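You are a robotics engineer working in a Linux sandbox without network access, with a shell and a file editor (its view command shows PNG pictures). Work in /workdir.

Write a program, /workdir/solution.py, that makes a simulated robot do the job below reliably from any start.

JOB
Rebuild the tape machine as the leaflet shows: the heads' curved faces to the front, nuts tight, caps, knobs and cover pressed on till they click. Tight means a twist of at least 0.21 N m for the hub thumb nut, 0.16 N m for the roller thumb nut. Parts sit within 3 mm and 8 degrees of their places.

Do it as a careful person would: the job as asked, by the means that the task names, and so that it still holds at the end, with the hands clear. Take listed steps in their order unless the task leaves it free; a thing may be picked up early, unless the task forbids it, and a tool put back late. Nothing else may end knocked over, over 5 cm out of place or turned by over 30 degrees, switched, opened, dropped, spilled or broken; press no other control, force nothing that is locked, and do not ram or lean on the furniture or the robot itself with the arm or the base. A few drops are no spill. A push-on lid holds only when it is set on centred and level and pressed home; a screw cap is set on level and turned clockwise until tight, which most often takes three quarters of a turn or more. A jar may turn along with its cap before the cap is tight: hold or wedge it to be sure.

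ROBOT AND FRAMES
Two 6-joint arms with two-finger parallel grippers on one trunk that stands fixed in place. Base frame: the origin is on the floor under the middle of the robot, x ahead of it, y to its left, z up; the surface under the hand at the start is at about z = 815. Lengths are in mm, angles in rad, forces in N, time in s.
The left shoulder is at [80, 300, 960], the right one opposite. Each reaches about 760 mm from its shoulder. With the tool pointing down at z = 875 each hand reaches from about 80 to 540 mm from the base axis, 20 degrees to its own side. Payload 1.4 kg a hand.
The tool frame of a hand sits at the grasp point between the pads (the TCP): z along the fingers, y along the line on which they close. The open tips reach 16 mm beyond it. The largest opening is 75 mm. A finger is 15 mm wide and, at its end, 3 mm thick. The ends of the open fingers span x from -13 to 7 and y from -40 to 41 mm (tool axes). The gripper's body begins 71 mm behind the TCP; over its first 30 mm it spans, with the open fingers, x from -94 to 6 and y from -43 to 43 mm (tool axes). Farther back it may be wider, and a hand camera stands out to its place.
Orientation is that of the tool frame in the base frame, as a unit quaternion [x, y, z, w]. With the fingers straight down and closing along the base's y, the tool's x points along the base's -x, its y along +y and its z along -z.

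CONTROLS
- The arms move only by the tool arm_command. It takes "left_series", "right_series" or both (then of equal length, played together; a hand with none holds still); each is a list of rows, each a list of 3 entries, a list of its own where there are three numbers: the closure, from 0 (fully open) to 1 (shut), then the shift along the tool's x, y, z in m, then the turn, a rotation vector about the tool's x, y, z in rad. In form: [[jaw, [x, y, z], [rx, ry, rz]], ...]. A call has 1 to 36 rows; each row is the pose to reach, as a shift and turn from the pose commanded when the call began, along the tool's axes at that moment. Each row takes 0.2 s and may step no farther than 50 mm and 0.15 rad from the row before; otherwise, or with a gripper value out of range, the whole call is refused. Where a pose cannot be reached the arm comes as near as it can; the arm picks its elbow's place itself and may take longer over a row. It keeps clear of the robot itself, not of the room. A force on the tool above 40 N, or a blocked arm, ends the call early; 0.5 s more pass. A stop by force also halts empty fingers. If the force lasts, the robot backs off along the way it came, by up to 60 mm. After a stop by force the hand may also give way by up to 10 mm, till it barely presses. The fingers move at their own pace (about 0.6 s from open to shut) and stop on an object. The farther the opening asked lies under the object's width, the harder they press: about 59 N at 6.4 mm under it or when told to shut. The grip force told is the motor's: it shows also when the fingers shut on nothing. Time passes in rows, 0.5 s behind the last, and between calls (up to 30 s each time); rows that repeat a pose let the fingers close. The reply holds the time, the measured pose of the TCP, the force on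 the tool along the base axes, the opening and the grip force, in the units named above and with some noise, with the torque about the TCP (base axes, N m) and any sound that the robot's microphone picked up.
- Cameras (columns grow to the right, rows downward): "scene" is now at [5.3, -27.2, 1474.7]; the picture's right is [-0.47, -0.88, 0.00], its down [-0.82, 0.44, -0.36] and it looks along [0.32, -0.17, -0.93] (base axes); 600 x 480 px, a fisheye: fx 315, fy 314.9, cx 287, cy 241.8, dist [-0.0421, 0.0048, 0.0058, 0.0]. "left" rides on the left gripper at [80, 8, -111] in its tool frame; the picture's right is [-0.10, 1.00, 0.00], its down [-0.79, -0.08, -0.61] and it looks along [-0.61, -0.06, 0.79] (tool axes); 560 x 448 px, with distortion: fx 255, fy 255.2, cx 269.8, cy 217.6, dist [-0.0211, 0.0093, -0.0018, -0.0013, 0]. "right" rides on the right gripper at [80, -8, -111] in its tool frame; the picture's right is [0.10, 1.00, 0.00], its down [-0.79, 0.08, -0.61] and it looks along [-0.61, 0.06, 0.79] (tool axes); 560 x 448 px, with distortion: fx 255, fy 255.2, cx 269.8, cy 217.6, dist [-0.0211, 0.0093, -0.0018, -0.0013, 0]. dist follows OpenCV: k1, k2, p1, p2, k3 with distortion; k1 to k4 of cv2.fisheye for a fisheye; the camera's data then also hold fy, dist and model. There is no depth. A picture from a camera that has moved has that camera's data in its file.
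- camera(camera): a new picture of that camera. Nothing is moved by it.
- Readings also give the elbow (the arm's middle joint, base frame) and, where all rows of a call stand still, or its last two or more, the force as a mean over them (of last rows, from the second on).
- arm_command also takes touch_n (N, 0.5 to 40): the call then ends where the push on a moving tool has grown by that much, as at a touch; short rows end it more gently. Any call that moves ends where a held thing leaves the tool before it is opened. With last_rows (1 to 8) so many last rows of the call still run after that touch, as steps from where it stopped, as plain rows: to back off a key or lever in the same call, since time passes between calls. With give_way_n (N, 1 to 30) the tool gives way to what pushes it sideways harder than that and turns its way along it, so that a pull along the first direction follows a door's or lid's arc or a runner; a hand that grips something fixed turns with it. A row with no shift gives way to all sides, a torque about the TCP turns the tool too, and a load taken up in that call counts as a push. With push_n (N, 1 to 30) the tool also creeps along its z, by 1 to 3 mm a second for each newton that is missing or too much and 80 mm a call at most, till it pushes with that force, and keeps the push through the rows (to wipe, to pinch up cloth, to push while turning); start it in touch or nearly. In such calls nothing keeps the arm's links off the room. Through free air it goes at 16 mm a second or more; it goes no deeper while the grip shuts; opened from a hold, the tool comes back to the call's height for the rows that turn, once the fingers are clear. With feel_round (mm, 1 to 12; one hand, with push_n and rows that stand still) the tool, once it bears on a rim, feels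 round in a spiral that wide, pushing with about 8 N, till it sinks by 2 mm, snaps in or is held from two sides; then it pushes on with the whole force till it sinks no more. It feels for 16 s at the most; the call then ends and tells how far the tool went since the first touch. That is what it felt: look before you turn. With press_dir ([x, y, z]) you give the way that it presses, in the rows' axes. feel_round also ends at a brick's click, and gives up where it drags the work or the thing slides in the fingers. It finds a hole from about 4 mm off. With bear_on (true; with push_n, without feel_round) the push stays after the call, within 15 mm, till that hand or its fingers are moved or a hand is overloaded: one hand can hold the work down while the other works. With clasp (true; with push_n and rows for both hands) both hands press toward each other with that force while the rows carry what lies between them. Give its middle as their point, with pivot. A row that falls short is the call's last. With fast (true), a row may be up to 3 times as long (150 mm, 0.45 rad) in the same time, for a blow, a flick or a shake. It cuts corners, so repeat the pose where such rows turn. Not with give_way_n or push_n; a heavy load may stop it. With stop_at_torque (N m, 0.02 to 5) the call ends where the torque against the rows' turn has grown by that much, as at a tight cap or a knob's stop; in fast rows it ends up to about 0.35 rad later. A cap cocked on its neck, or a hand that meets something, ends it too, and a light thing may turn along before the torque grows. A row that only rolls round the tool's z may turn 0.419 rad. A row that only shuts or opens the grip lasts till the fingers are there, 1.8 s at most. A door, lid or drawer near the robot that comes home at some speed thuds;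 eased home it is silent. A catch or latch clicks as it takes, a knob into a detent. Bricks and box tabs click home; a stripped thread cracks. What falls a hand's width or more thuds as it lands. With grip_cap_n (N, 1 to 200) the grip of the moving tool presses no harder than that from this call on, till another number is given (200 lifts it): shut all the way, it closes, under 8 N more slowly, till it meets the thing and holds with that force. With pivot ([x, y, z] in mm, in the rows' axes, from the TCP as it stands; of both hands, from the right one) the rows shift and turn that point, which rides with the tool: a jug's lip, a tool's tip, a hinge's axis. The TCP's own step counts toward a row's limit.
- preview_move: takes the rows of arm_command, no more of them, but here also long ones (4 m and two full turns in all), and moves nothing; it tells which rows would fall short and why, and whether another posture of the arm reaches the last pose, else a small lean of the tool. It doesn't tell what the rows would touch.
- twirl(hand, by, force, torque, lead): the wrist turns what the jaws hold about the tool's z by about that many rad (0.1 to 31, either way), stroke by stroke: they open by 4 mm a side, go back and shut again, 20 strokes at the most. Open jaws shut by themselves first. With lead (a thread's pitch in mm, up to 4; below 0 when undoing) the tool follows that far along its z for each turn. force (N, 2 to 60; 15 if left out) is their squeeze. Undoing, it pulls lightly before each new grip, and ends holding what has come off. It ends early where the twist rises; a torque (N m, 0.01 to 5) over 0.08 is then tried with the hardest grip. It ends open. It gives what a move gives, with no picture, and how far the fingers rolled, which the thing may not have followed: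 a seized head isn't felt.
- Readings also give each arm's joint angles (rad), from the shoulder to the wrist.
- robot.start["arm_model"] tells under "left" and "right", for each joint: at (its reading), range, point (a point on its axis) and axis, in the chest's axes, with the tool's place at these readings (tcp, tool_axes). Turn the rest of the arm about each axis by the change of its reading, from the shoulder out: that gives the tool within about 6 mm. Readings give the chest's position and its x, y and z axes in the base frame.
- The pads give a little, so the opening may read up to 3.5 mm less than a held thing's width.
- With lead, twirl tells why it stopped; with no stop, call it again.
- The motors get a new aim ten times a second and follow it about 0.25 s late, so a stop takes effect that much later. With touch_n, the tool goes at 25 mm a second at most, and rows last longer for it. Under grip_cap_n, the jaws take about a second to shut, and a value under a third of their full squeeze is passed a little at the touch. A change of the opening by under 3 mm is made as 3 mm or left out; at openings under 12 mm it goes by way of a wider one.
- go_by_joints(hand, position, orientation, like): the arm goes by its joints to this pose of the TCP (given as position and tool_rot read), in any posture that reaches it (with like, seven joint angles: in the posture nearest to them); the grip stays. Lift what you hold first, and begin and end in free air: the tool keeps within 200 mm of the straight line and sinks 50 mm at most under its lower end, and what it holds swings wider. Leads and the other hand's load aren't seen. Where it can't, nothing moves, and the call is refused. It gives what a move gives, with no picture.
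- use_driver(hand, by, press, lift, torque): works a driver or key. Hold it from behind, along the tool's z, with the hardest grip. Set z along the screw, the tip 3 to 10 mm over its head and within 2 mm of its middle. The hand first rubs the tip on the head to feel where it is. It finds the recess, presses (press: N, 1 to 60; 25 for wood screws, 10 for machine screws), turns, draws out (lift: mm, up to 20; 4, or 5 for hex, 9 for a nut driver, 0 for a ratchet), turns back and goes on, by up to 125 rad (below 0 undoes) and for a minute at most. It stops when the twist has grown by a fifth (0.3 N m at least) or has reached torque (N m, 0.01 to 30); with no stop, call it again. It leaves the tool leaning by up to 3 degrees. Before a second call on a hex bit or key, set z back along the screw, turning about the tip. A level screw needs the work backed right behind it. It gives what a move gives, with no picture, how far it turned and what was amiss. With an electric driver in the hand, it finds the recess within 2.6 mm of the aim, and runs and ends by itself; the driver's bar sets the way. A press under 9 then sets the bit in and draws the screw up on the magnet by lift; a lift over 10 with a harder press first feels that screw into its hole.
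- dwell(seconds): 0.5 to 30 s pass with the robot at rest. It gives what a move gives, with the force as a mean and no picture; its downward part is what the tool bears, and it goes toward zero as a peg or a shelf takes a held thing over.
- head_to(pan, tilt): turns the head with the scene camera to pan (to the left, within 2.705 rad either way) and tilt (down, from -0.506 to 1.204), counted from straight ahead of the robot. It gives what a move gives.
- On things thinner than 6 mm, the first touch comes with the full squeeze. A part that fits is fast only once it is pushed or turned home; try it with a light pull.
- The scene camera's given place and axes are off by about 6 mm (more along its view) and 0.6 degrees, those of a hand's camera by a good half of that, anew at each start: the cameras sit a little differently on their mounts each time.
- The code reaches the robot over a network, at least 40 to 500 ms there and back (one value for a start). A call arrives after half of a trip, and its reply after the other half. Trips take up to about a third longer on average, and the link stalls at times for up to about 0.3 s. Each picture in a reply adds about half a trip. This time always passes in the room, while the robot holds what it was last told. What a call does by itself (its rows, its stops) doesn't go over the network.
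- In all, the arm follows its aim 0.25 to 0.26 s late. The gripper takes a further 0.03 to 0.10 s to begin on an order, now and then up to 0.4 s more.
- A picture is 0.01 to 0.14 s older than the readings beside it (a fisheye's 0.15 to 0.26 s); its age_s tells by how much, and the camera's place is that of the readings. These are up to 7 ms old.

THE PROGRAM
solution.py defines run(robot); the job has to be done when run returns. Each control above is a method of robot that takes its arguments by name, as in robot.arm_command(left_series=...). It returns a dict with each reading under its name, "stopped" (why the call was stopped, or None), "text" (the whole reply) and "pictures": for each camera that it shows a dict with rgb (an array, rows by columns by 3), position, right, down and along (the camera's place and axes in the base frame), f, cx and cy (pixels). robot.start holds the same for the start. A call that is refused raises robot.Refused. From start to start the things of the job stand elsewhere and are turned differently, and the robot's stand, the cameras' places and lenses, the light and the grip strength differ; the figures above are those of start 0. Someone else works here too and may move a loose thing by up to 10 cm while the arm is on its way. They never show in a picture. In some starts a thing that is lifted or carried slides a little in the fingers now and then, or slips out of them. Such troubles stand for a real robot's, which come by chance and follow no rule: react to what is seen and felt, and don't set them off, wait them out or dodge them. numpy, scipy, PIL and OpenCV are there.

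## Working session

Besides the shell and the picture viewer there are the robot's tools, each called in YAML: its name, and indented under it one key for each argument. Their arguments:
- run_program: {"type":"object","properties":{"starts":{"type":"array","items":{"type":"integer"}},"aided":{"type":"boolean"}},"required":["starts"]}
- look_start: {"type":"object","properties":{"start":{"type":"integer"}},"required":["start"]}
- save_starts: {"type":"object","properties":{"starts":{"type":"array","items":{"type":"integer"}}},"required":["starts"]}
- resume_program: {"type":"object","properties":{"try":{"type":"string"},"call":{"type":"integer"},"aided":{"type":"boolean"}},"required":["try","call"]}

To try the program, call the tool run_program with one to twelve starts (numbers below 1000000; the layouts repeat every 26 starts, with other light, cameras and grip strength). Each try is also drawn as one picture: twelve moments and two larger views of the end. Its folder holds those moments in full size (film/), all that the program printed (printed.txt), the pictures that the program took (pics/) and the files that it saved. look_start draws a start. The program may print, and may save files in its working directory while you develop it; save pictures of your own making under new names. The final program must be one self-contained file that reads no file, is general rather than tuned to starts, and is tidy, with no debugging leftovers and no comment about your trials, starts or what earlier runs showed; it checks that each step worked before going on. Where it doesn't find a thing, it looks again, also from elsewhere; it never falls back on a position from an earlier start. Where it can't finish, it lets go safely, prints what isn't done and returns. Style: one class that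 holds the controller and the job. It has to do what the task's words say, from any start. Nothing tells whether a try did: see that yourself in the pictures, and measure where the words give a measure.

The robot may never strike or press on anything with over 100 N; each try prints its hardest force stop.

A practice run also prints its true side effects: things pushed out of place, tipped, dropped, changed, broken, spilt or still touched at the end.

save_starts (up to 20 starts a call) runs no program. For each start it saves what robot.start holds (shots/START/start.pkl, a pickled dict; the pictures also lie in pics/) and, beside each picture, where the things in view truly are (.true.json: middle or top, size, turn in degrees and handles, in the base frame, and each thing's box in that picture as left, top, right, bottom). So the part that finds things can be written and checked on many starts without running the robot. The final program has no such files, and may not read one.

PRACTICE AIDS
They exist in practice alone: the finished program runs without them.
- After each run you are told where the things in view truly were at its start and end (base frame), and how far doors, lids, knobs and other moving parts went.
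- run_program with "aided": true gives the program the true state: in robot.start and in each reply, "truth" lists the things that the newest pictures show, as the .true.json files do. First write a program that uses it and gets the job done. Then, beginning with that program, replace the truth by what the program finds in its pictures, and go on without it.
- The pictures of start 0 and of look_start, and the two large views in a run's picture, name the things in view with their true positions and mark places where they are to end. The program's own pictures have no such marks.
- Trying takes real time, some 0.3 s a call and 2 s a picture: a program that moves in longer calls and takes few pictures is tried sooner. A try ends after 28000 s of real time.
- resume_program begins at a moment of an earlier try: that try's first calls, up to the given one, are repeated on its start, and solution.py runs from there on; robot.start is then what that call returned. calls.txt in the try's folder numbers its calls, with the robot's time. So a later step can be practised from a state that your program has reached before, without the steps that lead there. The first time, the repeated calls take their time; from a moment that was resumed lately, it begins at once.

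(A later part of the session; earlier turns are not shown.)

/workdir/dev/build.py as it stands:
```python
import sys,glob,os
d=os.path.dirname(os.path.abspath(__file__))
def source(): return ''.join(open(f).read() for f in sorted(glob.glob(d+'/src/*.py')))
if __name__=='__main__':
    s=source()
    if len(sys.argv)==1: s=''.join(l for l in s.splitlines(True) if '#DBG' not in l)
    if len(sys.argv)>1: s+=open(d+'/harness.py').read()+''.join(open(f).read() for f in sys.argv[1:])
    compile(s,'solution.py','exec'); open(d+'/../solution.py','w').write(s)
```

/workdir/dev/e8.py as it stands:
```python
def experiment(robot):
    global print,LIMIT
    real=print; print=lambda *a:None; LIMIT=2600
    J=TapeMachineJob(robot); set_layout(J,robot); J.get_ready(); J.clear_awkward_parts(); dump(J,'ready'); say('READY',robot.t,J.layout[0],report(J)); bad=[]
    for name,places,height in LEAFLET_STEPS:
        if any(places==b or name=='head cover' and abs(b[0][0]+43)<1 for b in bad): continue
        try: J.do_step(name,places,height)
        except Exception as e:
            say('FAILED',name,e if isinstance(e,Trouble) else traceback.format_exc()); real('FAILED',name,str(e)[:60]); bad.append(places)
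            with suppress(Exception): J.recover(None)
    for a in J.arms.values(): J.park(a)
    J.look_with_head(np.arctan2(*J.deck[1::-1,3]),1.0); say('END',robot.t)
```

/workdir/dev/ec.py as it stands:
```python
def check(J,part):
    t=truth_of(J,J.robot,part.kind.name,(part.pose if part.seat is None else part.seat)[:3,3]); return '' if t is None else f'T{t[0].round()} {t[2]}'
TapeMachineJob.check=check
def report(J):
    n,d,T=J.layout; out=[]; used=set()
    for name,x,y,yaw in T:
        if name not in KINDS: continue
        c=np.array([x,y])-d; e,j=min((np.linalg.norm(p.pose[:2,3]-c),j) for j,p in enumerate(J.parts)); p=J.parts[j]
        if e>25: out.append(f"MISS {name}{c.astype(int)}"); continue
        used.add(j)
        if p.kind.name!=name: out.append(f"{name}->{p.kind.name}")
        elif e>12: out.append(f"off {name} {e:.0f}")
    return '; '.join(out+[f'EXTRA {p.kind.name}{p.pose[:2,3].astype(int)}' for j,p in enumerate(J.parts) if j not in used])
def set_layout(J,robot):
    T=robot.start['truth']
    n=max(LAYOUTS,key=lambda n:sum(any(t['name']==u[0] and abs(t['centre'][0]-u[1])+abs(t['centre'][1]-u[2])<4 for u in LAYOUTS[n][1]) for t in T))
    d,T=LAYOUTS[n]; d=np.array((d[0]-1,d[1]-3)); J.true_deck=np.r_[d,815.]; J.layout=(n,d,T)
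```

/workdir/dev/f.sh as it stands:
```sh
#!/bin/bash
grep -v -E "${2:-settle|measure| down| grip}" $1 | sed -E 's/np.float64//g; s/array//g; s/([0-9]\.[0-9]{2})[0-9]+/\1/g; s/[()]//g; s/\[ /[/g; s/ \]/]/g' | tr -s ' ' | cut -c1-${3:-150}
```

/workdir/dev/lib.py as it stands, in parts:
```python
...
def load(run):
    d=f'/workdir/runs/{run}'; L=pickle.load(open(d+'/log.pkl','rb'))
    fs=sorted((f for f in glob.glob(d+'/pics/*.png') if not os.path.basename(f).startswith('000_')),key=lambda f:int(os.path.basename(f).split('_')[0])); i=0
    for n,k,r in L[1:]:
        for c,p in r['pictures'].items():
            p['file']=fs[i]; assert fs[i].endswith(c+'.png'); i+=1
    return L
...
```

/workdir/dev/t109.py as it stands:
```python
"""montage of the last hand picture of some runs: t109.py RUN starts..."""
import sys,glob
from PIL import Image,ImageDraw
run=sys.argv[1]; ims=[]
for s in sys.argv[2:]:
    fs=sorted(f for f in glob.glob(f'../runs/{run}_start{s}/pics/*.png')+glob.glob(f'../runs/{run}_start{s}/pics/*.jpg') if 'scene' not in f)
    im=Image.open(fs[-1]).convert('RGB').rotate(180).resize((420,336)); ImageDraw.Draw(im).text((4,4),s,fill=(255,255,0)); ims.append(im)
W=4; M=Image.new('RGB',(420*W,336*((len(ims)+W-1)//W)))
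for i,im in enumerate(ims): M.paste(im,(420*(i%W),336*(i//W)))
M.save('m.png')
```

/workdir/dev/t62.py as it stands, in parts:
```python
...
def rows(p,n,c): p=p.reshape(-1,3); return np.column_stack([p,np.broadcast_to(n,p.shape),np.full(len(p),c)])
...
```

run_program:
  starts: [334,1000,1001,1002,1003,1004,1005,1006,1007,1008,1009,1011]
  aided: true

```text
start 334: the program ran to its end; ended at 1410 s after 463 calls; force stops 0; side effects: none; picture: runs/049_start334/film.png
truly, at the start (base frame, mm): reel table middle [546.0, 498.0, 747.0], turned -174.0 degrees; hub adaptor middle [643.0, 337.0, 753.0], turned -148.0 degrees; guide roller middle [272.0, 483.0, 750.0], turned 43.0 degrees; reel table middle [646.0, -220.0, 747.0], turned -82.0 degrees; hub adaptor middle [509.0, -206.0, 753.0], turned -82.0 degrees; guide roller middle [376.0, -382.0, 750.0], turned -112.0 degrees; erase head middle [370.0, 384.0, 751.0], turned 72.0 degrees; record head middle [286.0, 310.0, 751.0], turned -67.0 degrees; playback head middle [337.0, 315.0, 751.0], turned -99.0 degrees; capstan sleeve middle [246.0, 244.0, 752.0], turned 95.0 degrees; pinch roller middle [608.0, -74.0, 750.0], turned 30.0 degrees; hub thumb nut middle [564.0, 303.0, 748.0], turned -99.0 degrees; roller cap middle [430.0, 504.0, 747.0], turned -125.0 degrees; level knob middle [336.0, 450.0, 750.0], turned -123.0 degrees; hub thumb nut middle [450.0, -183.0, 748.0], turned -89.0 degrees; roller cap middle [304.0, -248.0, 747.0], turned -119.0 degrees
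truly, at the end (base frame, mm): reel table middle [480.0, 187.0, 822.0], turned 149.0 degrees; hub adaptor middle [480.0, 187.0, 842.0], turned -170.0 degrees; guide roller middle [380.0, 227.0, 825.0], turned -10.0 degrees; reel table middle [480.0, -43.0, 822.0], turned -59.0 degrees; hub adaptor middle [480.0, -42.0, 842.0], turned -67.0 degrees; guide roller middle [380.0, -83.0, 825.0], turned -59.0 degrees; capstan sleeve middle [397.0, -16.0, 827.0], turned -20.0 degrees; pinch roller middle [359.0, -22.0, 825.0], turned 27.0 degrees; hub thumb nut middle [480.0, 187.0, 863.0], turned -154.0 degrees; roller cap middle [380.0, 227.0, 843.0], turned -171.0 degrees; level knob middle [327.0, 197.0, 827.0], turned -176.0 degrees; hub thumb nut middle [480.0, -43.0, 863.0], turned -80.0 degrees; roller cap middle [380.0, -83.0, 843.0], turned -96.0 degrees; level knob middle [327.0, 142.0, 827.0], turned 61.0 degrees; head cover middle [385.0, 72.0, 832.0], turned -90.0 degrees; roller thumb nut middle [359.0, -22.0, 843.0], turned -161.0 degrees

start 1000: the program ran to its end; ended at 1473 s after 506 calls; force stops 1, the hardest at 40 N; side effects: none; picture: runs/049_start1000/film.png
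truly, at the start (base frame, mm): reel table middle [493.0, 375.0, 747.0], turned 57.0 degrees; hub adaptor middle [649.0, 175.0, 753.0], turned -111.0 degrees; guide roller middle [629.0, -32.0, 750.0], turned -158.0 degrees; reel table middle [621.0, -342.0, 747.0], turned 124.0 degrees; hub adaptor middle [280.0, -529.0, 753.0], turned -133.0 degrees; guide roller middle [638.0, -131.0, 750.0], turned 64.0 degrees; erase head middle [355.0, 247.0, 751.0], turned -8.0 degrees; record head middle [294.0, 196.0, 751.0], turned -146.0 degrees; playback head middle [391.0, 181.0, 751.0], turned -129.0 degrees; capstan sleeve middle [497.0, 175.0, 752.0], turned -121.0 degrees; pinch roller middle [263.0, -261.0, 750.0], turned 117.0 degrees; hub thumb nut middle [566.0, 143.0, 748.0], turned -102.0 degrees; roller cap middle [355.0, 334.0, 747.0], turned -33.0 degrees; level knob middle [488.0, 256.0, 750.0], turned -88.0 degrees; roller cap middle [385.0, -479.0, 747.0], turned -136.0 degrees; level knob middle [428.0, -360.0, 750.0], turned -75.0 degrees
truly, at the end (base frame, mm): reel table middle [480.0, 37.0, 822.0], turned 12.0 degrees; hub adaptor middle [480.0, 37.0, 842.0], turned -134.0 degrees; guide roller middle [380.0, 77.0, 825.0], turned 179.0 degrees; reel table middle [480.0, -193.0, 822.0], turned 147.0 degrees; hub adaptor middle [480.0, -193.0, 842.0], turned -62.0 degrees; guide roller middle [380.0, -233.0, 825.0], turned 108.0 degrees; erase head middle [383.0, -44.0, 831.0], turned -94.0 degrees; pinch roller middle [359.0, -172.0, 825.0], turned 134.0 degrees; hub thumb nut middle [480.0, 37.0, 863.0], turned 13.0 degrees; roller cap middle [380.0, 77.0, 843.0], turned -78.0 degrees; level knob middle [327.0, 47.0, 827.0], turned -123.0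 degrees; hub thumb nut middle [480.0, -193.0, 863.0], turned 12.0 degrees; roller cap middle [380.0, -233.0, 843.0], turned -99.0 degrees; level knob middle [327.0, -8.0, 827.0], turned -15.0 degrees; head cover middle [385.0, -78.0, 832.0], turned 90.0 degrees; roller thumb nut middle [359.0, -172.0, 843.0], turned -35.0 degrees

start 1001: the program ran to its end; ended at 1291 s after 483 calls; force stops 0; side effects: none; picture: runs/049_start1001/film.png
truly, at the start (base frame, mm): reel table middle [724.0, 388.0, 747.0], turned 163.0 degrees; hub adaptor middle [271.0, 533.0, 753.0], turned -53.0 degrees; guide roller middle [249.0, 211.0, 750.0], turned 110.0 degrees; reel table middle [628.0, -258.0, 747.0], turned -72.0 degrees; hub adaptor middle [495.0, -254.0, 753.0], turned 9.0 degrees; guide roller middle [574.0, -186.0, 750.0], turned 71.0 degrees; erase head middle [249.0, 331.0, 751.0], turned -104.0 degrees; record head middle [356.0, 445.0, 751.0], turned -127.0 degrees; playback head middle [326.0, 362.0, 751.0], turned -143.0 degrees; capstan sleeve middle [270.0, 422.0, 752.0], turned 77.0 degrees; pinch roller middle [282.0, 50.0, 750.0], turned -105.0 degrees; hub thumb nut middle [433.0, 404.0, 748.0], turned -109.0 degrees; roller cap middle [480.0, 531.0, 747.0], turned -82.0 degrees; level knob middle [429.0, 497.0, 750.0], turned -100.0 degrees; hub thumb nut middle [480.0, -181.0, 748.0], turned -77.0 degrees; roller cap middle [364.0, -220.0, 747.0], turned -31.0 degrees
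truly, at the end (base frame, mm): reel table middle [479.0, 237.0, 822.0], turned 157.0 degrees; hub adaptor middle [480.0, 237.0, 842.0], turned -114.0 degrees; guide roller middle [380.0, 277.0, 825.0], turned -175.0 degrees; reel table middle [480.0, 7.0, 822.0], turned -42.0 degrees; hub adaptor middle [480.0, 7.0, 842.0], turned 38.0 degrees; guide roller middle [380.0, -33.0, 825.0], turned 101.0 degrees; erase head middle [383.0, 156.0, 831.0], turned -90.0 degrees; capstan sleeve middle [397.0, 34.0, 827.0], turned 23.0 degrees; pinch roller middle [359.0, 28.0, 825.0], turned 172.0 degrees; hub thumb nut middle [480.0, 237.0, 863.0], turned -141.0 degrees; roller cap middle [380.0, 277.0, 843.0], turned -112.0 degrees; level knob middle [327.0, 247.0, 827.0], turned -137.0 degrees; hub thumb nut middle [480.0, 7.0, 863.0], turned -69.0 degrees; roller cap middle [380.0, -33.0, 843.0], turned -1.0 degrees; level knob middle [327.0, 192.0, 827.0], turned -26.0 degrees; head cover middle [385.0, 122.0, 832.0], turned -90.0 degrees

start 1002: the program ran to its end; ended at 1556 s after 597 calls; force stops 0; side effects: none; picture: runs/049_start1002/film.png
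truly, at the start (base frame, mm): reel table middle [701.0, 257.0, 747.0], turned 85.0 degrees; hub adaptor middle [402.0, 534.0, 753.0], turned -30.0 degrees; guide roller middle [382.0, 372.0, 750.0], turned 127.0 degrees; reel table middle [650.0, -159.0, 747.0], turned -112.0 degrees; hub adaptor middle [475.0, -487.0, 753.0], turned 9.0 degrees; guide roller middle [598.0, -334.0, 750.0], turned -125.0 degrees; erase head middle [458.0, 385.0, 751.0], turned -72.0 degrees; record head middle [302.0, 265.0, 751.0], turned -78.0 degrees; playback head middle [435.0, 300.0, 751.0], turned -73.0 degrees; capstan sleeve middle [391.0, 300.0, 752.0], turned 21.0 degrees; pinch roller middle [313.0, -4.0, 750.0], turned -125.0 degrees; hub thumb nut middle [524.0, 307.0, 748.0], turned 69.0 degrees; roller cap middle [610.0, 449.0, 747.0], turned -121.0 degrees; level knob middle [423.0, 462.0, 750.0], turned -55.0 degrees; hub thumb nut middle [538.0, -240.0, 748.0], turned -110.0 degrees; roller cap middle [465.0, -229.0, 747.0], turned -37.0 degrees
truly, at the end (base frame, mm): reel table middle [530.0, 137.0, 822.0], turned 62.0 degrees; hub adaptor middle [530.0, 137.0, 842.0], turned -87.0 degrees; guide roller middle [430.0, 176.0, 825.0], turned 96.0 degrees; reel table middle [529.0, -93.0, 822.0], turned -104.0 degrees; hub adaptor middle [530.0, -93.0, 842.0], turned 54.0 degrees; guide roller middle [430.0, -133.0, 825.0], turned -103.0 degrees; capstan sleeve middle [447.0, -66.0, 827.0], turned -2.0 degrees; pinch roller middle [409.0, -72.0, 825.0], turned 114.0 degrees; hub thumb nut middle [530.0, 137.0, 863.0], turned 49.0 degrees; roller cap middle [430.0, 177.0, 843.0], turned -152.0 degrees; level knob middle [377.0, 147.0, 827.0], turned -114.0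 degrees; hub thumb nut middle [530.0, -93.0, 863.0], turned -111.0 degrees; roller cap middle [430.0, -133.0, 843.0], turned 23.0 degrees; level knob middle [377.0, 92.0, 827.0], turned -93.0 degrees; head cover middle [435.0, 22.0, 832.0], turned 90.0 degrees; roller thumb nut middle [409.0, -72.0, 843.0], turned -35.0 degrees

start 1003: the program ran to its end; ended at 1247 s after 470 calls; force stops 0; side effects: none; picture: runs/049_start1003/film.png
truly, at the start (base frame, mm): reel table middle [597.0, 113.0, 747.0], turned -162.0 degrees; hub adaptor middle [362.0, 515.0, 753.0], turned -156.0 degrees; guide roller middle [297.0, 415.0, 750.0], turned -66.0 degrees; reel table middle [614.0, -218.0, 747.0], turned 154.0 degrees; hub adaptor middle [473.0, -475.0, 753.0], turned -14.0 degrees; guide roller middle [516.0, -273.0, 750.0], turned 100.0 degrees; erase head middle [359.0, 345.0, 751.0], turned 26.0 degrees; record head middle [294.0, 296.0, 751.0], turned -57.0 degrees; playback head middle [261.0, 152.0, 751.0], turned -169.0 degrees; pinch roller middle [280.0, -68.0, 750.0], turned -24.0 degrees; hub thumb nut middle [524.0, 299.0, 748.0], turned -116.0 degrees; roller cap middle [505.0, 364.0, 747.0], turned -62.0 degrees; level knob middle [470.0, 284.0, 750.0], turned 88.0 degrees; hub thumb nut middle [418.0, -222.0, 748.0], turned -124.0 degrees; roller cap middle [349.0, -419.0, 747.0], turned -61.0 degrees; level knob middle [260.0, -362.0, 750.0], turned -64.0 degrees
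truly, at the end (base frame, mm): reel table middle [480.0, 137.0, 822.0], turned 175.0 degrees; hub adaptor middle [481.0, 137.0, 842.0], turned 146.0 degrees; guide roller middle [380.0, 177.0, 825.0], turned -41.0 degrees; reel table middle [480.0, -93.0, 822.0], turned 176.0 degrees; hub adaptor middle [480.0, -93.0, 842.0], turned 39.0 degrees; guide roller middle [380.0, -133.0, 825.0], turned 122.0 degrees; capstan sleeve middle [397.0, -66.0, 827.0], turned 27.0 degrees; pinch roller middle [359.0, -72.0, 825.0], turned 14.0 degrees; hub thumb nut middle [480.0, 137.0, 863.0], turned -144.0 degrees; roller cap middle [380.0, 177.0, 843.0], turned -94.0 degrees; level knob middle [327.0, 147.0, 827.0], turned 57.0 degrees; hub thumb nut middle [480.0, -93.0, 863.0], turned 166.0 degrees; roller cap middle [380.0, -133.0, 843.0], turned -8.0 degrees; level knob middle [327.0, 92.0, 827.0], turned 40.0 degrees; head cover middle [385.0, 22.0, 832.0], turned -90.0 degrees; roller thumb nut middle [359.0, -72.0, 843.0], turned 152.0 degrees

start 1004: the program ran to its end; ended at 1339 s after 495 calls; force stops 0; side effects: none; picture: runs/049_start1004/film.png
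truly, at the start (base frame, mm): reel table middle [727.0, 194.0, 747.0], turned 107.0 degrees; hub adaptor middle [644.0, 387.0, 753.0], turned -50.0 degrees; guide roller middle [544.0, 228.0, 750.0], turned 36.0 degrees; reel table middle [665.0, -542.0, 747.0], turned 11.0 degrees; hub adaptor middle [381.0, -253.0, 753.0], turned -173.0 degrees; guide roller middle [345.0, -406.0, 750.0], turned -53.0 degrees; erase head middle [407.0, 195.0, 751.0], turned -59.0 degrees; record head middle [377.0, 120.0, 751.0], turned -61.0 degrees; playback head middle [464.0, 125.0, 751.0], turned -48.0 degrees; capstan sleeve middle [489.0, 356.0, 752.0], turned -12.0 degrees; pinch roller middle [389.0, -547.0, 750.0], turned 160.0 degrees; hub thumb nut middle [584.0, 164.0, 748.0], turned -91.0 degrees; roller cap middle [430.0, 289.0, 747.0], turned -66.0 degrees; level knob middle [410.0, 243.0, 750.0], turned 4.0 degrees; hub thumb nut middle [621.0, -373.0, 748.0], turned -88.0 degrees; roller cap middle [570.0, -455.0, 747.0], turned -81.0 degrees
truly, at the end (base frame, mm): reel table middle [580.0, -13.0, 822.0], turned 69.0 degrees; hub adaptor middle [580.0, -13.0, 842.0], turned -88.0 degrees; guide roller middle [480.0, 27.0, 825.0], turned 7.0 degrees; reel table middle [579.0, -243.0, 822.0], turned 42.0 degrees; hub adaptor middle [579.0, -243.0, 842.0], turned -165.0 degrees; guide roller middle [480.0, -283.0, 825.0], turned -31.0 degrees; erase head middle [482.0, -94.0, 831.0], turned -90.0 degrees; pinch roller middle [459.0, -222.0, 825.0], turned -154.0 degrees; hub thumb nut middle [580.0, -13.0, 863.0], turned -126.0 degrees; roller cap middle [480.0, 27.0, 843.0], turned -97.0 degrees; level knob middle [427.0, -3.0, 827.0], turned -26.0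 degrees; hub thumb nut middle [580.0, -243.0, 863.0], turned -128.0 degrees; roller cap middle [480.0, -283.0, 843.0], turned -67.0 degrees; level knob middle [427.0, -58.0, 827.0], turned -1.0 degrees; head cover middle [485.0, -128.0, 832.0], turned -90.0 degrees; roller thumb nut middle [459.0, -222.0, 843.0], turned -29.0 degrees

start 1005: the program ran to its end; ended at 1402 s after 549 calls; force stops 0; side effects: none; picture: runs/049_start1005/film.png
truly, at the start (base frame, mm): reel table middle [656.0, 255.0, 747.0], turned -16.0 degrees; hub adaptor middle [343.0, 573.0, 753.0], turned 75.0 degrees; guide roller middle [469.0, 640.0, 750.0], turned -107.0 degrees; reel table middle [615.0, -159.0, 747.0], turned 132.0 degrees; hub adaptor middle [347.0, -389.0, 753.0], turned 112.0 degrees; guide roller middle [656.0, -279.0, 750.0], turned 16.0 degrees; erase head middle [352.0, 446.0, 751.0], turned 14.0 degrees; record head middle [428.0, 465.0, 751.0], turned -109.0 degrees; playback head middle [400.0, 396.0, 751.0], turned -110.0 degrees; capstan sleeve middle [311.0, 325.0, 752.0], turned 117.0 degrees; pinch roller middle [591.0, -332.0, 750.0], turned -114.0 degrees; hub thumb nut middle [508.0, 406.0, 748.0], turned -72.0 degrees; roller cap middle [404.0, 522.0, 747.0], turned -79.0 degrees; level knob middle [307.0, 496.0, 750.0], turned -118.0 degrees; hub thumb nut middle [419.0, -158.0, 748.0], turned -90.0 degrees; roller cap middle [437.0, -268.0, 747.0], turned -107.0 degrees
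truly, at the end (base frame, mm): reel table middle [530.0, 237.0, 822.0], turned -45.0 degrees; hub adaptor middle [531.0, 237.0, 842.0], turned -122.0 degrees; guide roller middle [430.0, 277.0, 825.0], turned -145.0 degrees; reel table middle [530.0, 7.0, 822.0], turned 148.0 degrees; hub adaptor middle [530.0, 7.0, 842.0], turned 157.0 degrees; guide roller middle [430.0, -33.0, 825.0], turned 53.0 degrees; capstan sleeve middle [447.0, 34.0, 827.0], turned 108.0 degrees; pinch roller middle [409.0, 28.0, 825.0], turned -70.0 degrees; hub thumb nut middle [530.0, 237.0, 863.0], turned -100.0 degrees; roller cap middle [430.0, 277.0, 843.0], turned -114.0 degrees; level knob middle [377.0, 247.0, 827.0], turned -164.0 degrees; hub thumb nut middle [530.0, 7.0, 863.0], turned -93.0 degrees; roller cap middle [430.0, -33.0, 843.0], turned -75.0 degrees; level knob middle [377.0, 192.0, 827.0], turned -65.0 degrees; head cover middle [435.0, 122.0, 832.0], turned -90.0 degrees; roller thumb nut middle [409.0, 28.0, 843.0], turned -51.0 degrees

start 1006: the program ran to its end; ended at 1558 s after 555 calls; force stops 0; side effects: none; picture: runs/049_start1006/film.png
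truly, at the start (base frame, mm): reel table middle [628.0, 219.0, 747.0], turned 68.0 degrees; hub adaptor middle [656.0, 367.0, 753.0], turned 44.0 degrees; reel table middle [636.0, 74.0, 747.0], turned 148.0 degrees; guide roller middle [482.0, -322.0, 750.0], turned -170.0 degrees; erase head middle [283.0, 387.0, 751.0], turned 165.0 degrees; record head middle [259.0, 261.0, 751.0], turned 101.0 degrees; playback head middle [388.0, 304.0, 751.0], turned -98.0 degrees; capstan sleeve middle [548.0, 549.0, 752.0], turned 8.0 degrees; pinch roller middle [396.0, -397.0, 750.0], turned 32.0 degrees; hub thumb nut middle [496.0, 367.0, 748.0], turned -11.0 degrees; roller cap middle [443.0, 432.0, 747.0], turned -118.0 degrees; level knob middle [341.0, 375.0, 750.0], turned 17.0 degrees; hub thumb nut middle [504.0, -179.0, 748.0], turned -53.0 degrees; roller cap middle [540.0, -316.0, 747.0], turned 116.0 degrees; level knob middle [370.0, -256.0, 750.0], turned -84.0 degrees; head cover middle [281.0, -218.0, 757.0], turned -73.0 degrees
truly, at the end (base frame, mm): reel table middle [480.0, 187.0, 822.0], turned 83.0 degrees; hub adaptor middle [480.0, 187.0, 842.0], turned 21.0 degrees; guide roller middle [380.0, 227.0, 825.0], turned -160.0 degrees; reel table middle [480.0, -43.0, 822.0], turned -167.0 degrees; hub adaptor middle [480.0, -43.0, 842.0], turned 33.0 degrees; guide roller middle [380.0, -83.0, 825.0], turned -132.0 degrees; capstan sleeve middle [397.0, -16.0, 827.0], turned -45.0 degrees; pinch roller middle [359.0, -22.0, 825.0], turned 84.0 degrees; hub thumb nut middle [480.0, 187.0, 863.0], turned -34.0 degrees; roller cap middle [380.0, 227.0, 843.0], turned -149.0 degrees; level knob middle [327.0, 197.0, 827.0], turned -20.0 degrees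; hub thumb nut middle [480.0, -43.0, 863.0], turned -34.0 degrees; roller cap middle [380.0, -83.0, 843.0], turned 140.0 degrees; level knob middle [327.0, 142.0, 827.0], turned -30.0 degrees; head cover middle [385.0, 72.0, 832.0], turned -90.0 degrees; roller thumb nut middle [359.0, -22.0, 843.0], turned -170.0 degrees

start 1007: the program ran to its end; ended at 1669 s after 611 calls; force stops 0; side effects: none; picture: runs/049_start1007/film.png
truly, at the start (base frame, mm): reel table middle [648.0, 383.0, 747.0], turned -49.0 degrees; hub adaptor middle [492.0, 577.0, 753.0], turned 0.0 degrees; guide roller middle [417.0, 688.0, 750.0], turned 16.0 degrees; reel table middle [655.0, 70.0, 747.0], turned 64.0 degrees; hub adaptor middle [315.0, 98.0, 753.0], turned -153.0 degrees; guide roller middle [334.0, -174.0, 750.0], turned 141.0 degrees; erase head middle [422.0, 534.0, 751.0], turned -116.0 degrees; record head middle [319.0, 529.0, 751.0], turned -75.0 degrees; playback head middle [348.0, 461.0, 751.0], turned 159.0 degrees; capstan sleeve middle [304.0, 617.0, 752.0], turned 147.0 degrees; hub thumb nut middle [570.0, 461.0, 748.0], turned -115.0 degrees; level knob middle [364.0, 581.0, 750.0], turned -71.0 degrees; hub thumb nut middle [584.0, -75.0, 748.0], turned -125.0 degrees; roller cap middle [570.0, -147.0, 747.0], turned -53.0 degrees; level knob middle [430.0, -175.0, 750.0], turned -92.0 degrees; head cover middle [367.0, -97.0, 757.0], turned -164.0 degrees
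truly, at the end (base frame, mm): reel table middle [530.0, 337.0, 822.0], turned -66.0 degrees; hub adaptor middle [530.0, 337.0, 842.0], turned -29.0 degrees; guide roller middle [430.0, 377.0, 825.0], turned -22.0 degrees; reel table middle [530.0, 107.0, 822.0], turned 78.0 degrees; hub adaptor middle [530.0, 107.0, 842.0], turned -176.0 degrees; guide roller middle [430.0, 67.0, 825.0], turned 164.0 degrees; capstan sleeve middle [447.0, 134.0, 827.0], turned 72.0 degrees; pinch roller middle [409.0, 128.0, 825.0], turned 43.0 degrees; hub thumb nut middle [530.0, 337.0, 863.0], turned 14.0 degrees; roller cap middle [430.0, 377.0, 843.0], turned -141.0 degrees; level knob middle [377.0, 347.0, 827.0], turned -101.0 degrees; hub thumb nut middle [530.0, 107.0, 863.0], turned -126.0 degrees; roller cap middle [430.0, 67.0, 843.0], turned -25.0 degrees; level knob middle [377.0, 292.0, 827.0], turned -47.0 degrees; head cover middle [435.0, 222.0, 832.0], turned 90.0 degrees; roller thumb nut middle [409.0, 128.0, 843.0], turned -65.0 degrees
truly, parts that move: tape machine deck rewind key slides from 0 (shut) to 2 (open) mm: -0 at the start, -0 to -0 on the way, -0 at the end; tape machine deck record key slides from 0 (shut) to 2 (open) mm: -0 at the start, -0 to -0 on the way, -0 at the end

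start 1008: the program ran to its end; ended at 1295 s after 458 calls; force stops 0; side effects: none; picture: runs/049_start1008/film.png
truly, at the start (base frame, mm): reel table middle [449.0, 352.0, 747.0], turned -121.0 degrees; hub adaptor middle [250.0, 394.0, 753.0], turned -87.0 degrees; guide roller middle [522.0, 271.0, 750.0], turned 83.0 degrees; reel table middle [572.0, -385.0, 747.0], turned 176.0 degrees; hub adaptor middle [219.0, -436.0, 753.0], turned 94.0 degrees; guide roller middle [557.0, -206.0, 750.0], turned -67.0 degrees; erase head middle [263.0, 292.0, 751.0], turned -111.0 degrees; record head middle [294.0, 188.0, 751.0], turned -116.0 degrees; playback head middle [232.0, 210.0, 751.0], turned -169.0 degrees; capstan sleeve middle [388.0, 457.0, 752.0], turned -116.0 degrees; pinch roller middle [396.0, -506.0, 750.0], turned 152.0 degrees; hub thumb nut middle [313.0, 273.0, 748.0], turned -102.0 degrees; roller cap middle [373.0, 390.0, 747.0], turned -84.0 degrees; level knob middle [410.0, 283.0, 750.0], turned 15.0 degrees; hub thumb nut middle [495.0, -275.0, 748.0], turned -128.0 degrees; roller cap middle [496.0, -437.0, 747.0], turned -88.0 degrees
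truly, at the end (base frame, mm): reel table middle [430.0, 87.0, 822.0], turned -159.0 degrees; hub adaptor middle [430.0, 87.0, 842.0], turned -177.0 degrees; guide roller middle [330.0, 127.0, 825.0], turned 52.0 degrees; reel table middle [430.0, -143.0, 822.0], turned -146.0 degrees; hub adaptor middle [430.0, -143.0, 842.0], turned 110.0 degrees; guide roller middle [330.0, -183.0, 825.0], turned -67.0 degrees; erase head middle [332.0, 6.0, 831.0], turned -90.0 degrees; pinch roller middle [309.0, -122.0, 825.0], turned -148.0 degrees; hub thumb nut middle [430.0, 87.0, 863.0], turned -135.0 degrees; roller cap middle [330.0, 127.0, 843.0], turned -129.0 degrees; level knob middle [277.0, 97.0, 827.0], turned -23.0 degrees; hub thumb nut middle [430.0, -143.0, 863.0], turned -70.0 degrees; roller cap middle [330.0, -183.0, 843.0], turned -50.0 degrees; level knob middle [277.0, 42.0, 827.0], turned -40.0 degrees; head cover middle [335.0, -28.0, 832.0], turned 90.0 degrees; roller thumb nut middle [309.0, -122.0, 843.0], turned -32.0 degrees

start 1009: the program ran to its end; ended at 1415 s after 524 calls; force stops 0; side effects: none; picture: runs/049_start1009/film.png
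truly, at the start (base frame, mm): reel table middle [504.0, 239.0, 747.0], turned 118.0 degrees; hub adaptor middle [287.0, 164.0, 753.0], turned 31.0 degrees; guide roller middle [480.0, 12.0, 750.0], turned -44.0 degrees; reel table middle [606.0, -545.0, 747.0], turned 113.0 degrees; guide roller middle [309.0, -602.0, 750.0], turned -58.0 degrees; erase head middle [306.0, 90.0, 751.0], turned 155.0 degrees; record head middle [422.0, 106.0, 751.0], turned -106.0 degrees; playback head middle [323.0, -5.0, 751.0], turned -88.0 degrees; capstan sleeve middle [294.0, -195.0, 752.0], turned 80.0 degrees; pinch roller middle [389.0, -479.0, 750.0], turned -113.0 degrees; roller cap middle [420.0, 235.0, 747.0], turned -72.0 degrees; level knob middle [389.0, 180.0, 750.0], turned -107.0 degrees; hub thumb nut middle [519.0, -477.0, 748.0], turned -109.0 degrees; roller cap middle [346.0, -689.0, 747.0], turned -118.0 degrees; level knob middle [277.0, -661.0, 750.0], turned 98.0 degrees; head cover middle [279.0, -496.0, 757.0], turned -109.0 degrees
truly, at the end (base frame, mm): reel table middle [480.0, -113.0, 822.0], turned 88.0 degrees; hub adaptor middle [480.0, -113.0, 842.0], turned -7.0 degrees; guide roller middle [380.0, -73.0, 825.0], turned -7.0 degrees; reel table middle [480.0, -343.0, 822.0], turned 135.0 degrees; hub adaptor middle [480.0, -343.0, 842.0], turned -107.0 degrees; guide roller middle [379.0, -383.0, 825.0], turned -20.0 degrees; erase head middle [382.0, -195.0, 831.0], turned -91.0 degrees; pinch roller middle [359.0, -322.0, 825.0], turned -69.0 degrees; hub thumb nut middle [480.0, -343.0, 863.0], turned 66.0 degrees; roller cap middle [380.0, -73.0, 843.0], turned -111.0 degrees; level knob middle [327.0, -103.0, 827.0], turned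 -144.0 degrees; hub thumb nut middle [480.0, -113.0, 863.0], turned -42.0 degrees; roller cap middle [380.0, -383.0, 843.0], turned -73.0 degrees; level knob middle [327.0, -158.0, 827.0], turned -171.0 degrees; head cover middle [385.0, -228.0, 832.0], turned 90.0 degrees; roller thumb nut middle [359.0, -322.0, 843.0], turned -79.0 degrees

start 1011: the program ran to its end; ended at 1647 s after 608 calls; force stops 0; side effects: none; picture: runs/049_start1011/film.png
truly, at the start (base frame, mm): reel table middle [364.0, 139.0, 747.0], turned 111.0 degrees; hub adaptor middle [371.0, 255.0, 753.0], turned -168.0 degrees; guide roller middle [796.0, 403.0, 750.0], turned -179.0 degrees; reel table middle [711.0, 91.0, 747.0], turned 130.0 degrees; hub adaptor middle [385.0, -362.0, 753.0], turned -63.0 degrees; guide roller middle [549.0, -385.0, 750.0], turned -14.0 degrees; erase head middle [358.0, 395.0, 751.0], turned -86.0 degrees; record head middle [373.0, 346.0, 751.0], turned -106.0 degrees; playback head middle [466.0, 358.0, 751.0], turned -71.0 degrees; pinch roller middle [709.0, -416.0, 750.0], turned 149.0 degrees; hub thumb nut middle [545.0, 390.0, 748.0], turned -63.0 degrees; level knob middle [422.0, 469.0, 750.0], turned -15.0 degrees; hub thumb nut middle [635.0, -196.0, 748.0], turned -118.0 degrees; roller cap middle [510.0, -307.0, 747.0], turned 19.0 degrees; level knob middle [556.0, -242.0, 750.0], turned -84.0 degrees; head cover middle [399.0, -258.0, 757.0], turned -91.0 degrees
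truly, at the end (base frame, mm): reel table middle [580.0, -43.0, 822.0], turned 119.0 degrees; hub adaptor middle [580.0, 187.0, 842.0], turned -176.0 degrees; guide roller middle [480.0, 227.0, 825.0], turned 165.0 degrees; reel table middle [580.0, 187.0, 822.0], turned 109.0 degrees; hub adaptor middle [580.0, -43.0, 842.0], turned -22.0 degrees; guide roller middle [480.0, -83.0, 825.0], turned 68.0 degrees; capstan sleeve middle [497.0, -16.0, 827.0], turned -178.0 degrees; pinch roller middle [459.0, -22.0, 825.0], turned 156.0 degrees; hub thumb nut middle [580.0, 187.0, 863.0], turned -104.0 degrees; roller cap middle [480.0, 227.0, 843.0], turned -171.0 degrees; level knob middle [427.0, 197.0, 827.0], turned -52.0 degrees; hub thumb nut middle [580.0, -43.0, 863.0], turned -123.0 degrees; roller cap middle [480.0, -83.0, 843.0], turned 40.0 degrees; level knob middle [427.0, 142.0, 827.0], turned -18.0 degrees; head cover middle [485.0, 72.0, 832.0], turned -90.0 degrees; roller thumb nut middle [459.0, -22.0, 843.0], turned 41.0 degrees
```

```bash
cd /workdir/dev; cp final_040.py ../solution.py; for s in 334 1000 1001 1002 1003 1004 1005 1006 1007 1008 1009 1011; do grep -HE "TROUBLE|FAILED|SHORT" ../runs/049_start$s/out.txt | sed 's/.*start//;s/.out.txt//' | cut -c1-130; done; python3 t109.py 049 334 1000 1001 1002 1003 1004 1005 1006 1007 1008 1009 1011
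```

```text
1000:  TROUBLE 301.9 stopped in row 7 (right hand): the force on the tool passed its limit at 40 N (the readings are from after th
1002:  TROUBLE 398.6 stopped in row 9 (right hand): the held thing left the tool; the commanded pose is now the measured one
1002:  TROUBLE 464.5 stopped in row 5 (right hand): the held thing left the tool; the commanded pose is now the measured one
1002:  TROUBLE 586.5 stopped in row 9 (right hand): the held thing left the tool; the commanded pose is now the measured one
1006:  TROUBLE 370.4 stopped in row 9 (right hand): the held thing left the tool; the commanded pose is now the measured one
1007:  TROUBLE 472.4 what the fingers met is not as wide as the playback head
1011:  TROUBLE 812.1 the guide roller did not go onto its post
```

View /workdir/dev/m.png

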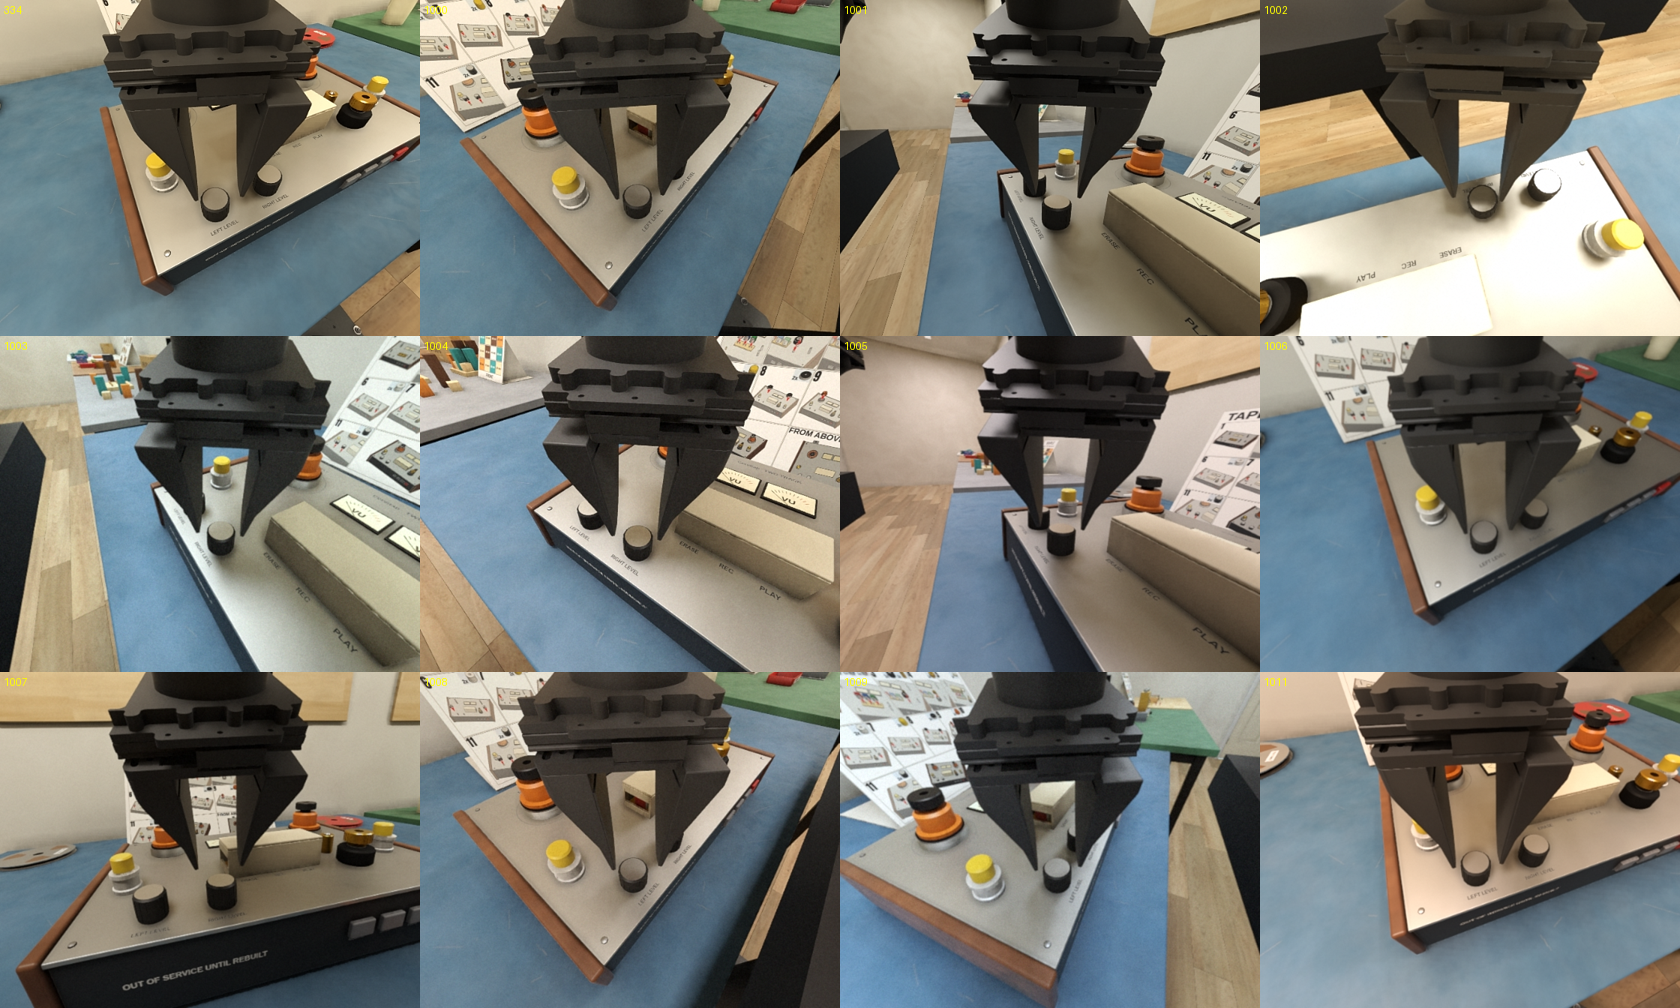

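```bash
cd /workdir/dev; export OMP_NUM_THREADS=1; ./f.sh ../runs/049_start1000/out.txt "settle" 150 | grep -B12 -A16 "TROUBLE 301"; cat > t125.py <<'E'
"""force stops in all logged runs: what kind of call"""
import glob,pickle,re,numpy as np
np.set_printoptions(precision=1,suppress=True,linewidth=200)
n=0
for f in sorted(glob.glob('../runs/0[3-9]*/log.pkl')):
    try: L=pickle.load(open(f,'rb'))
    except Exception: continue
    out=open(f[:-7]+'out.txt').read().split('\n'); n+=1
    for i,(m,k,r) in enumerate(L):
        if m=='arm_command' and r['stopped'] and 'passed its limit' in r['stopped']:
            h=[x for x in k if x.endswith('_series')][0][:-7]; rows=k[h+'_series']; prev=L[i-1][2]
            j=[a for a,l in enumerate(out) if 'TROUBLE %.1f'%r['time'] in l]
            print(f[8:-8],i,h[0],re.search(r'row \d+',r['stopped'])[0],'/',len(rows),'jaw',round(rows[0][0],1),r[h+'_gripper_width'],'F',np.array(prev.get(h+'_contact_force',0)),np.array(r[h+'_contact_force']),np.round(r[h+'_position']),out[j[0]-1][:14] if j else 'may_stop')
print(n)
E
python3 t125.py
```

```text
 measure 84 False [0.9 1.3 0.4] [-0.2 -0.2 -0.2] 108 112
 measure 88 False [1.8 1.6 0.2] [2.7 0.3 -0.2] 103 111
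 down [1.33 1.07 -3.68]
 grip 36.6 38.5 [-0.7 0.56 0.32]
 held 91 False [1.9 -0.2 0.2] [0. 0.3 -0. -0.7] 104 110 
== pinch roller 264.0 94 [-119. 278.] True 'right', 0.4, 1.3, 'pitch', 0.4, ''
 measure 96 False [7.5 5. 9.9] [-0.8 -1.6 3.3] 113 113
 measure 100 False [8.1 5.9 10.7] [-1.3 -0.8 2.] 111 112
 down [-1.54 -1.15 -1.61]
 grip 35.0 36.0 [-1.04 -1.74 -0.09]
 held 103 True [0.2 0.4 -0.1] [0.1 -0.2 -0. -0.1] 99 112 
 peck [-2.33 5.53] [-0.96 2.89 28.6] 32.0 11.2
 TROUBLE 301.9 stopped in row 7 right hand: the force on the tool passed its limit at 40 N the readings are from after the stop; the commanded pose is
 held 110 False [0.1 -0. -0.3] [0.1 0.8 0. -0.1] 100 112 
 examine 115 True pinch roller [0 0 1] [-120. 276. -75.] -0.0 114 114 T[1. 1. 0.] 0
 examine 117 True pinch roller [0 0 1] [-120. 276. -75.] -0.0 114 114 T[1. 1. 0.] 0
 examine 119 True pinch roller [0 0 1] [-120. 276. -75.] -0.0 114 114 T[1. 1. 0.] 0
== pinch roller 340.5 120 [-120. 276.] True 'right', 0.4, 1.5, 'pitch', 0.4, ''
 measure 122 False [4.6 3.3 5.2] [0.4 1.6 -0.2] 113 113
 measure 126 False [5. 3.8 5.3] [-0.9 -0.5 1.4] 97 111
 down [-1.28 -0.89 -3.02]
 grip 35.0 36.0 [-0.14 -2.47 1.04]
 held 129 True [0.1 0.3 -0.5] [0.2 -0.6 -0. -0.2] 97 112 
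 peck [-5.8 1.54] [-3.87 -0.47 29.39] 32.0 9.3
 peck [0.25 1.5] [1.4 2.31 28.81] 29.4 12.6
 peck [0. 1.25] [0.69 1.19 28.73] 29.1 13.0
 peck [-0.5 1.75] [-0.78 1.49 29. ] 28.8 12.4
 peck [0. 2.75] [-0.85 3.34 15.95] 28.9 0.5
 IN pinch roller 5 sight [0.14 0.79 -0.6] across [-0.97 0.26] middle [0.27 1.51] landed [-0.85 3.34 15.95] top -3.09
030_start20 486 r row 9 / 9 jaw 1.0 40.2 F 0 [0.3 0.7 3.1] [ 414. -395.  765.]   held 485 Fal
030_start22 310 l row 5 / 5 jaw 0.5 40.6 F [-8.6 18.7  5.1] [-0.1  1.   2.8] [281. 326. 775.] may_stop
031_start103 130 l row 8 / 8 jaw 1.0 22.1 F [ 1.9 -0.3 10.2] [-0.2 -0.3  0. ] [328. 112. 845.]   peck [6 0] [
036_start213 568 l row 7 / 9 jaw 1.0 45.1 F [ 4.6 -1.8  5. ] [-1.2 -0.3 -0.5] [475. 285. 852.]   home [0.25 0
043_start313 58 r row 5 / 13 jaw 0.1 70.0 F 0 [-7.9 -2.6 -3.1] [ 650. -179.  786.]     settle [12
043_start317 486 l row 3 / 3 jaw 1.0 18.4 F [-0.2  0.6 38.3] [ 0.2 -0.6  1. ] [378. 326. 851.] may_stop
044_start313 74 r row 4 / 5 jaw 0.2 0.0 F 0 [ 3.3  1.4 -1.6] [ 643. -179.  774.]   down [-2.69 
048_start334 213 r row 7 / 9 jaw 1.0 22.8 F [3.4 4.6 7.8] [3.5 6.4 0.2] [322. 149. 859.]   peck [0. 1.]
049_start1000 105 r row 7 / 8 jaw 1.0 35.0 F [-1.3  0.3 11.2] [ 0.5 -0.2  0.3] [ 360. -168.  870.]   peck [-2.33 
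102
```

```bash
cd /workdir/dev; export OMP_NUM_THREADS=1; rm -rf src_049; cp -r src src_049; python3 build.py aid.py ec.py e8.py && echo built
```

```text
built
```

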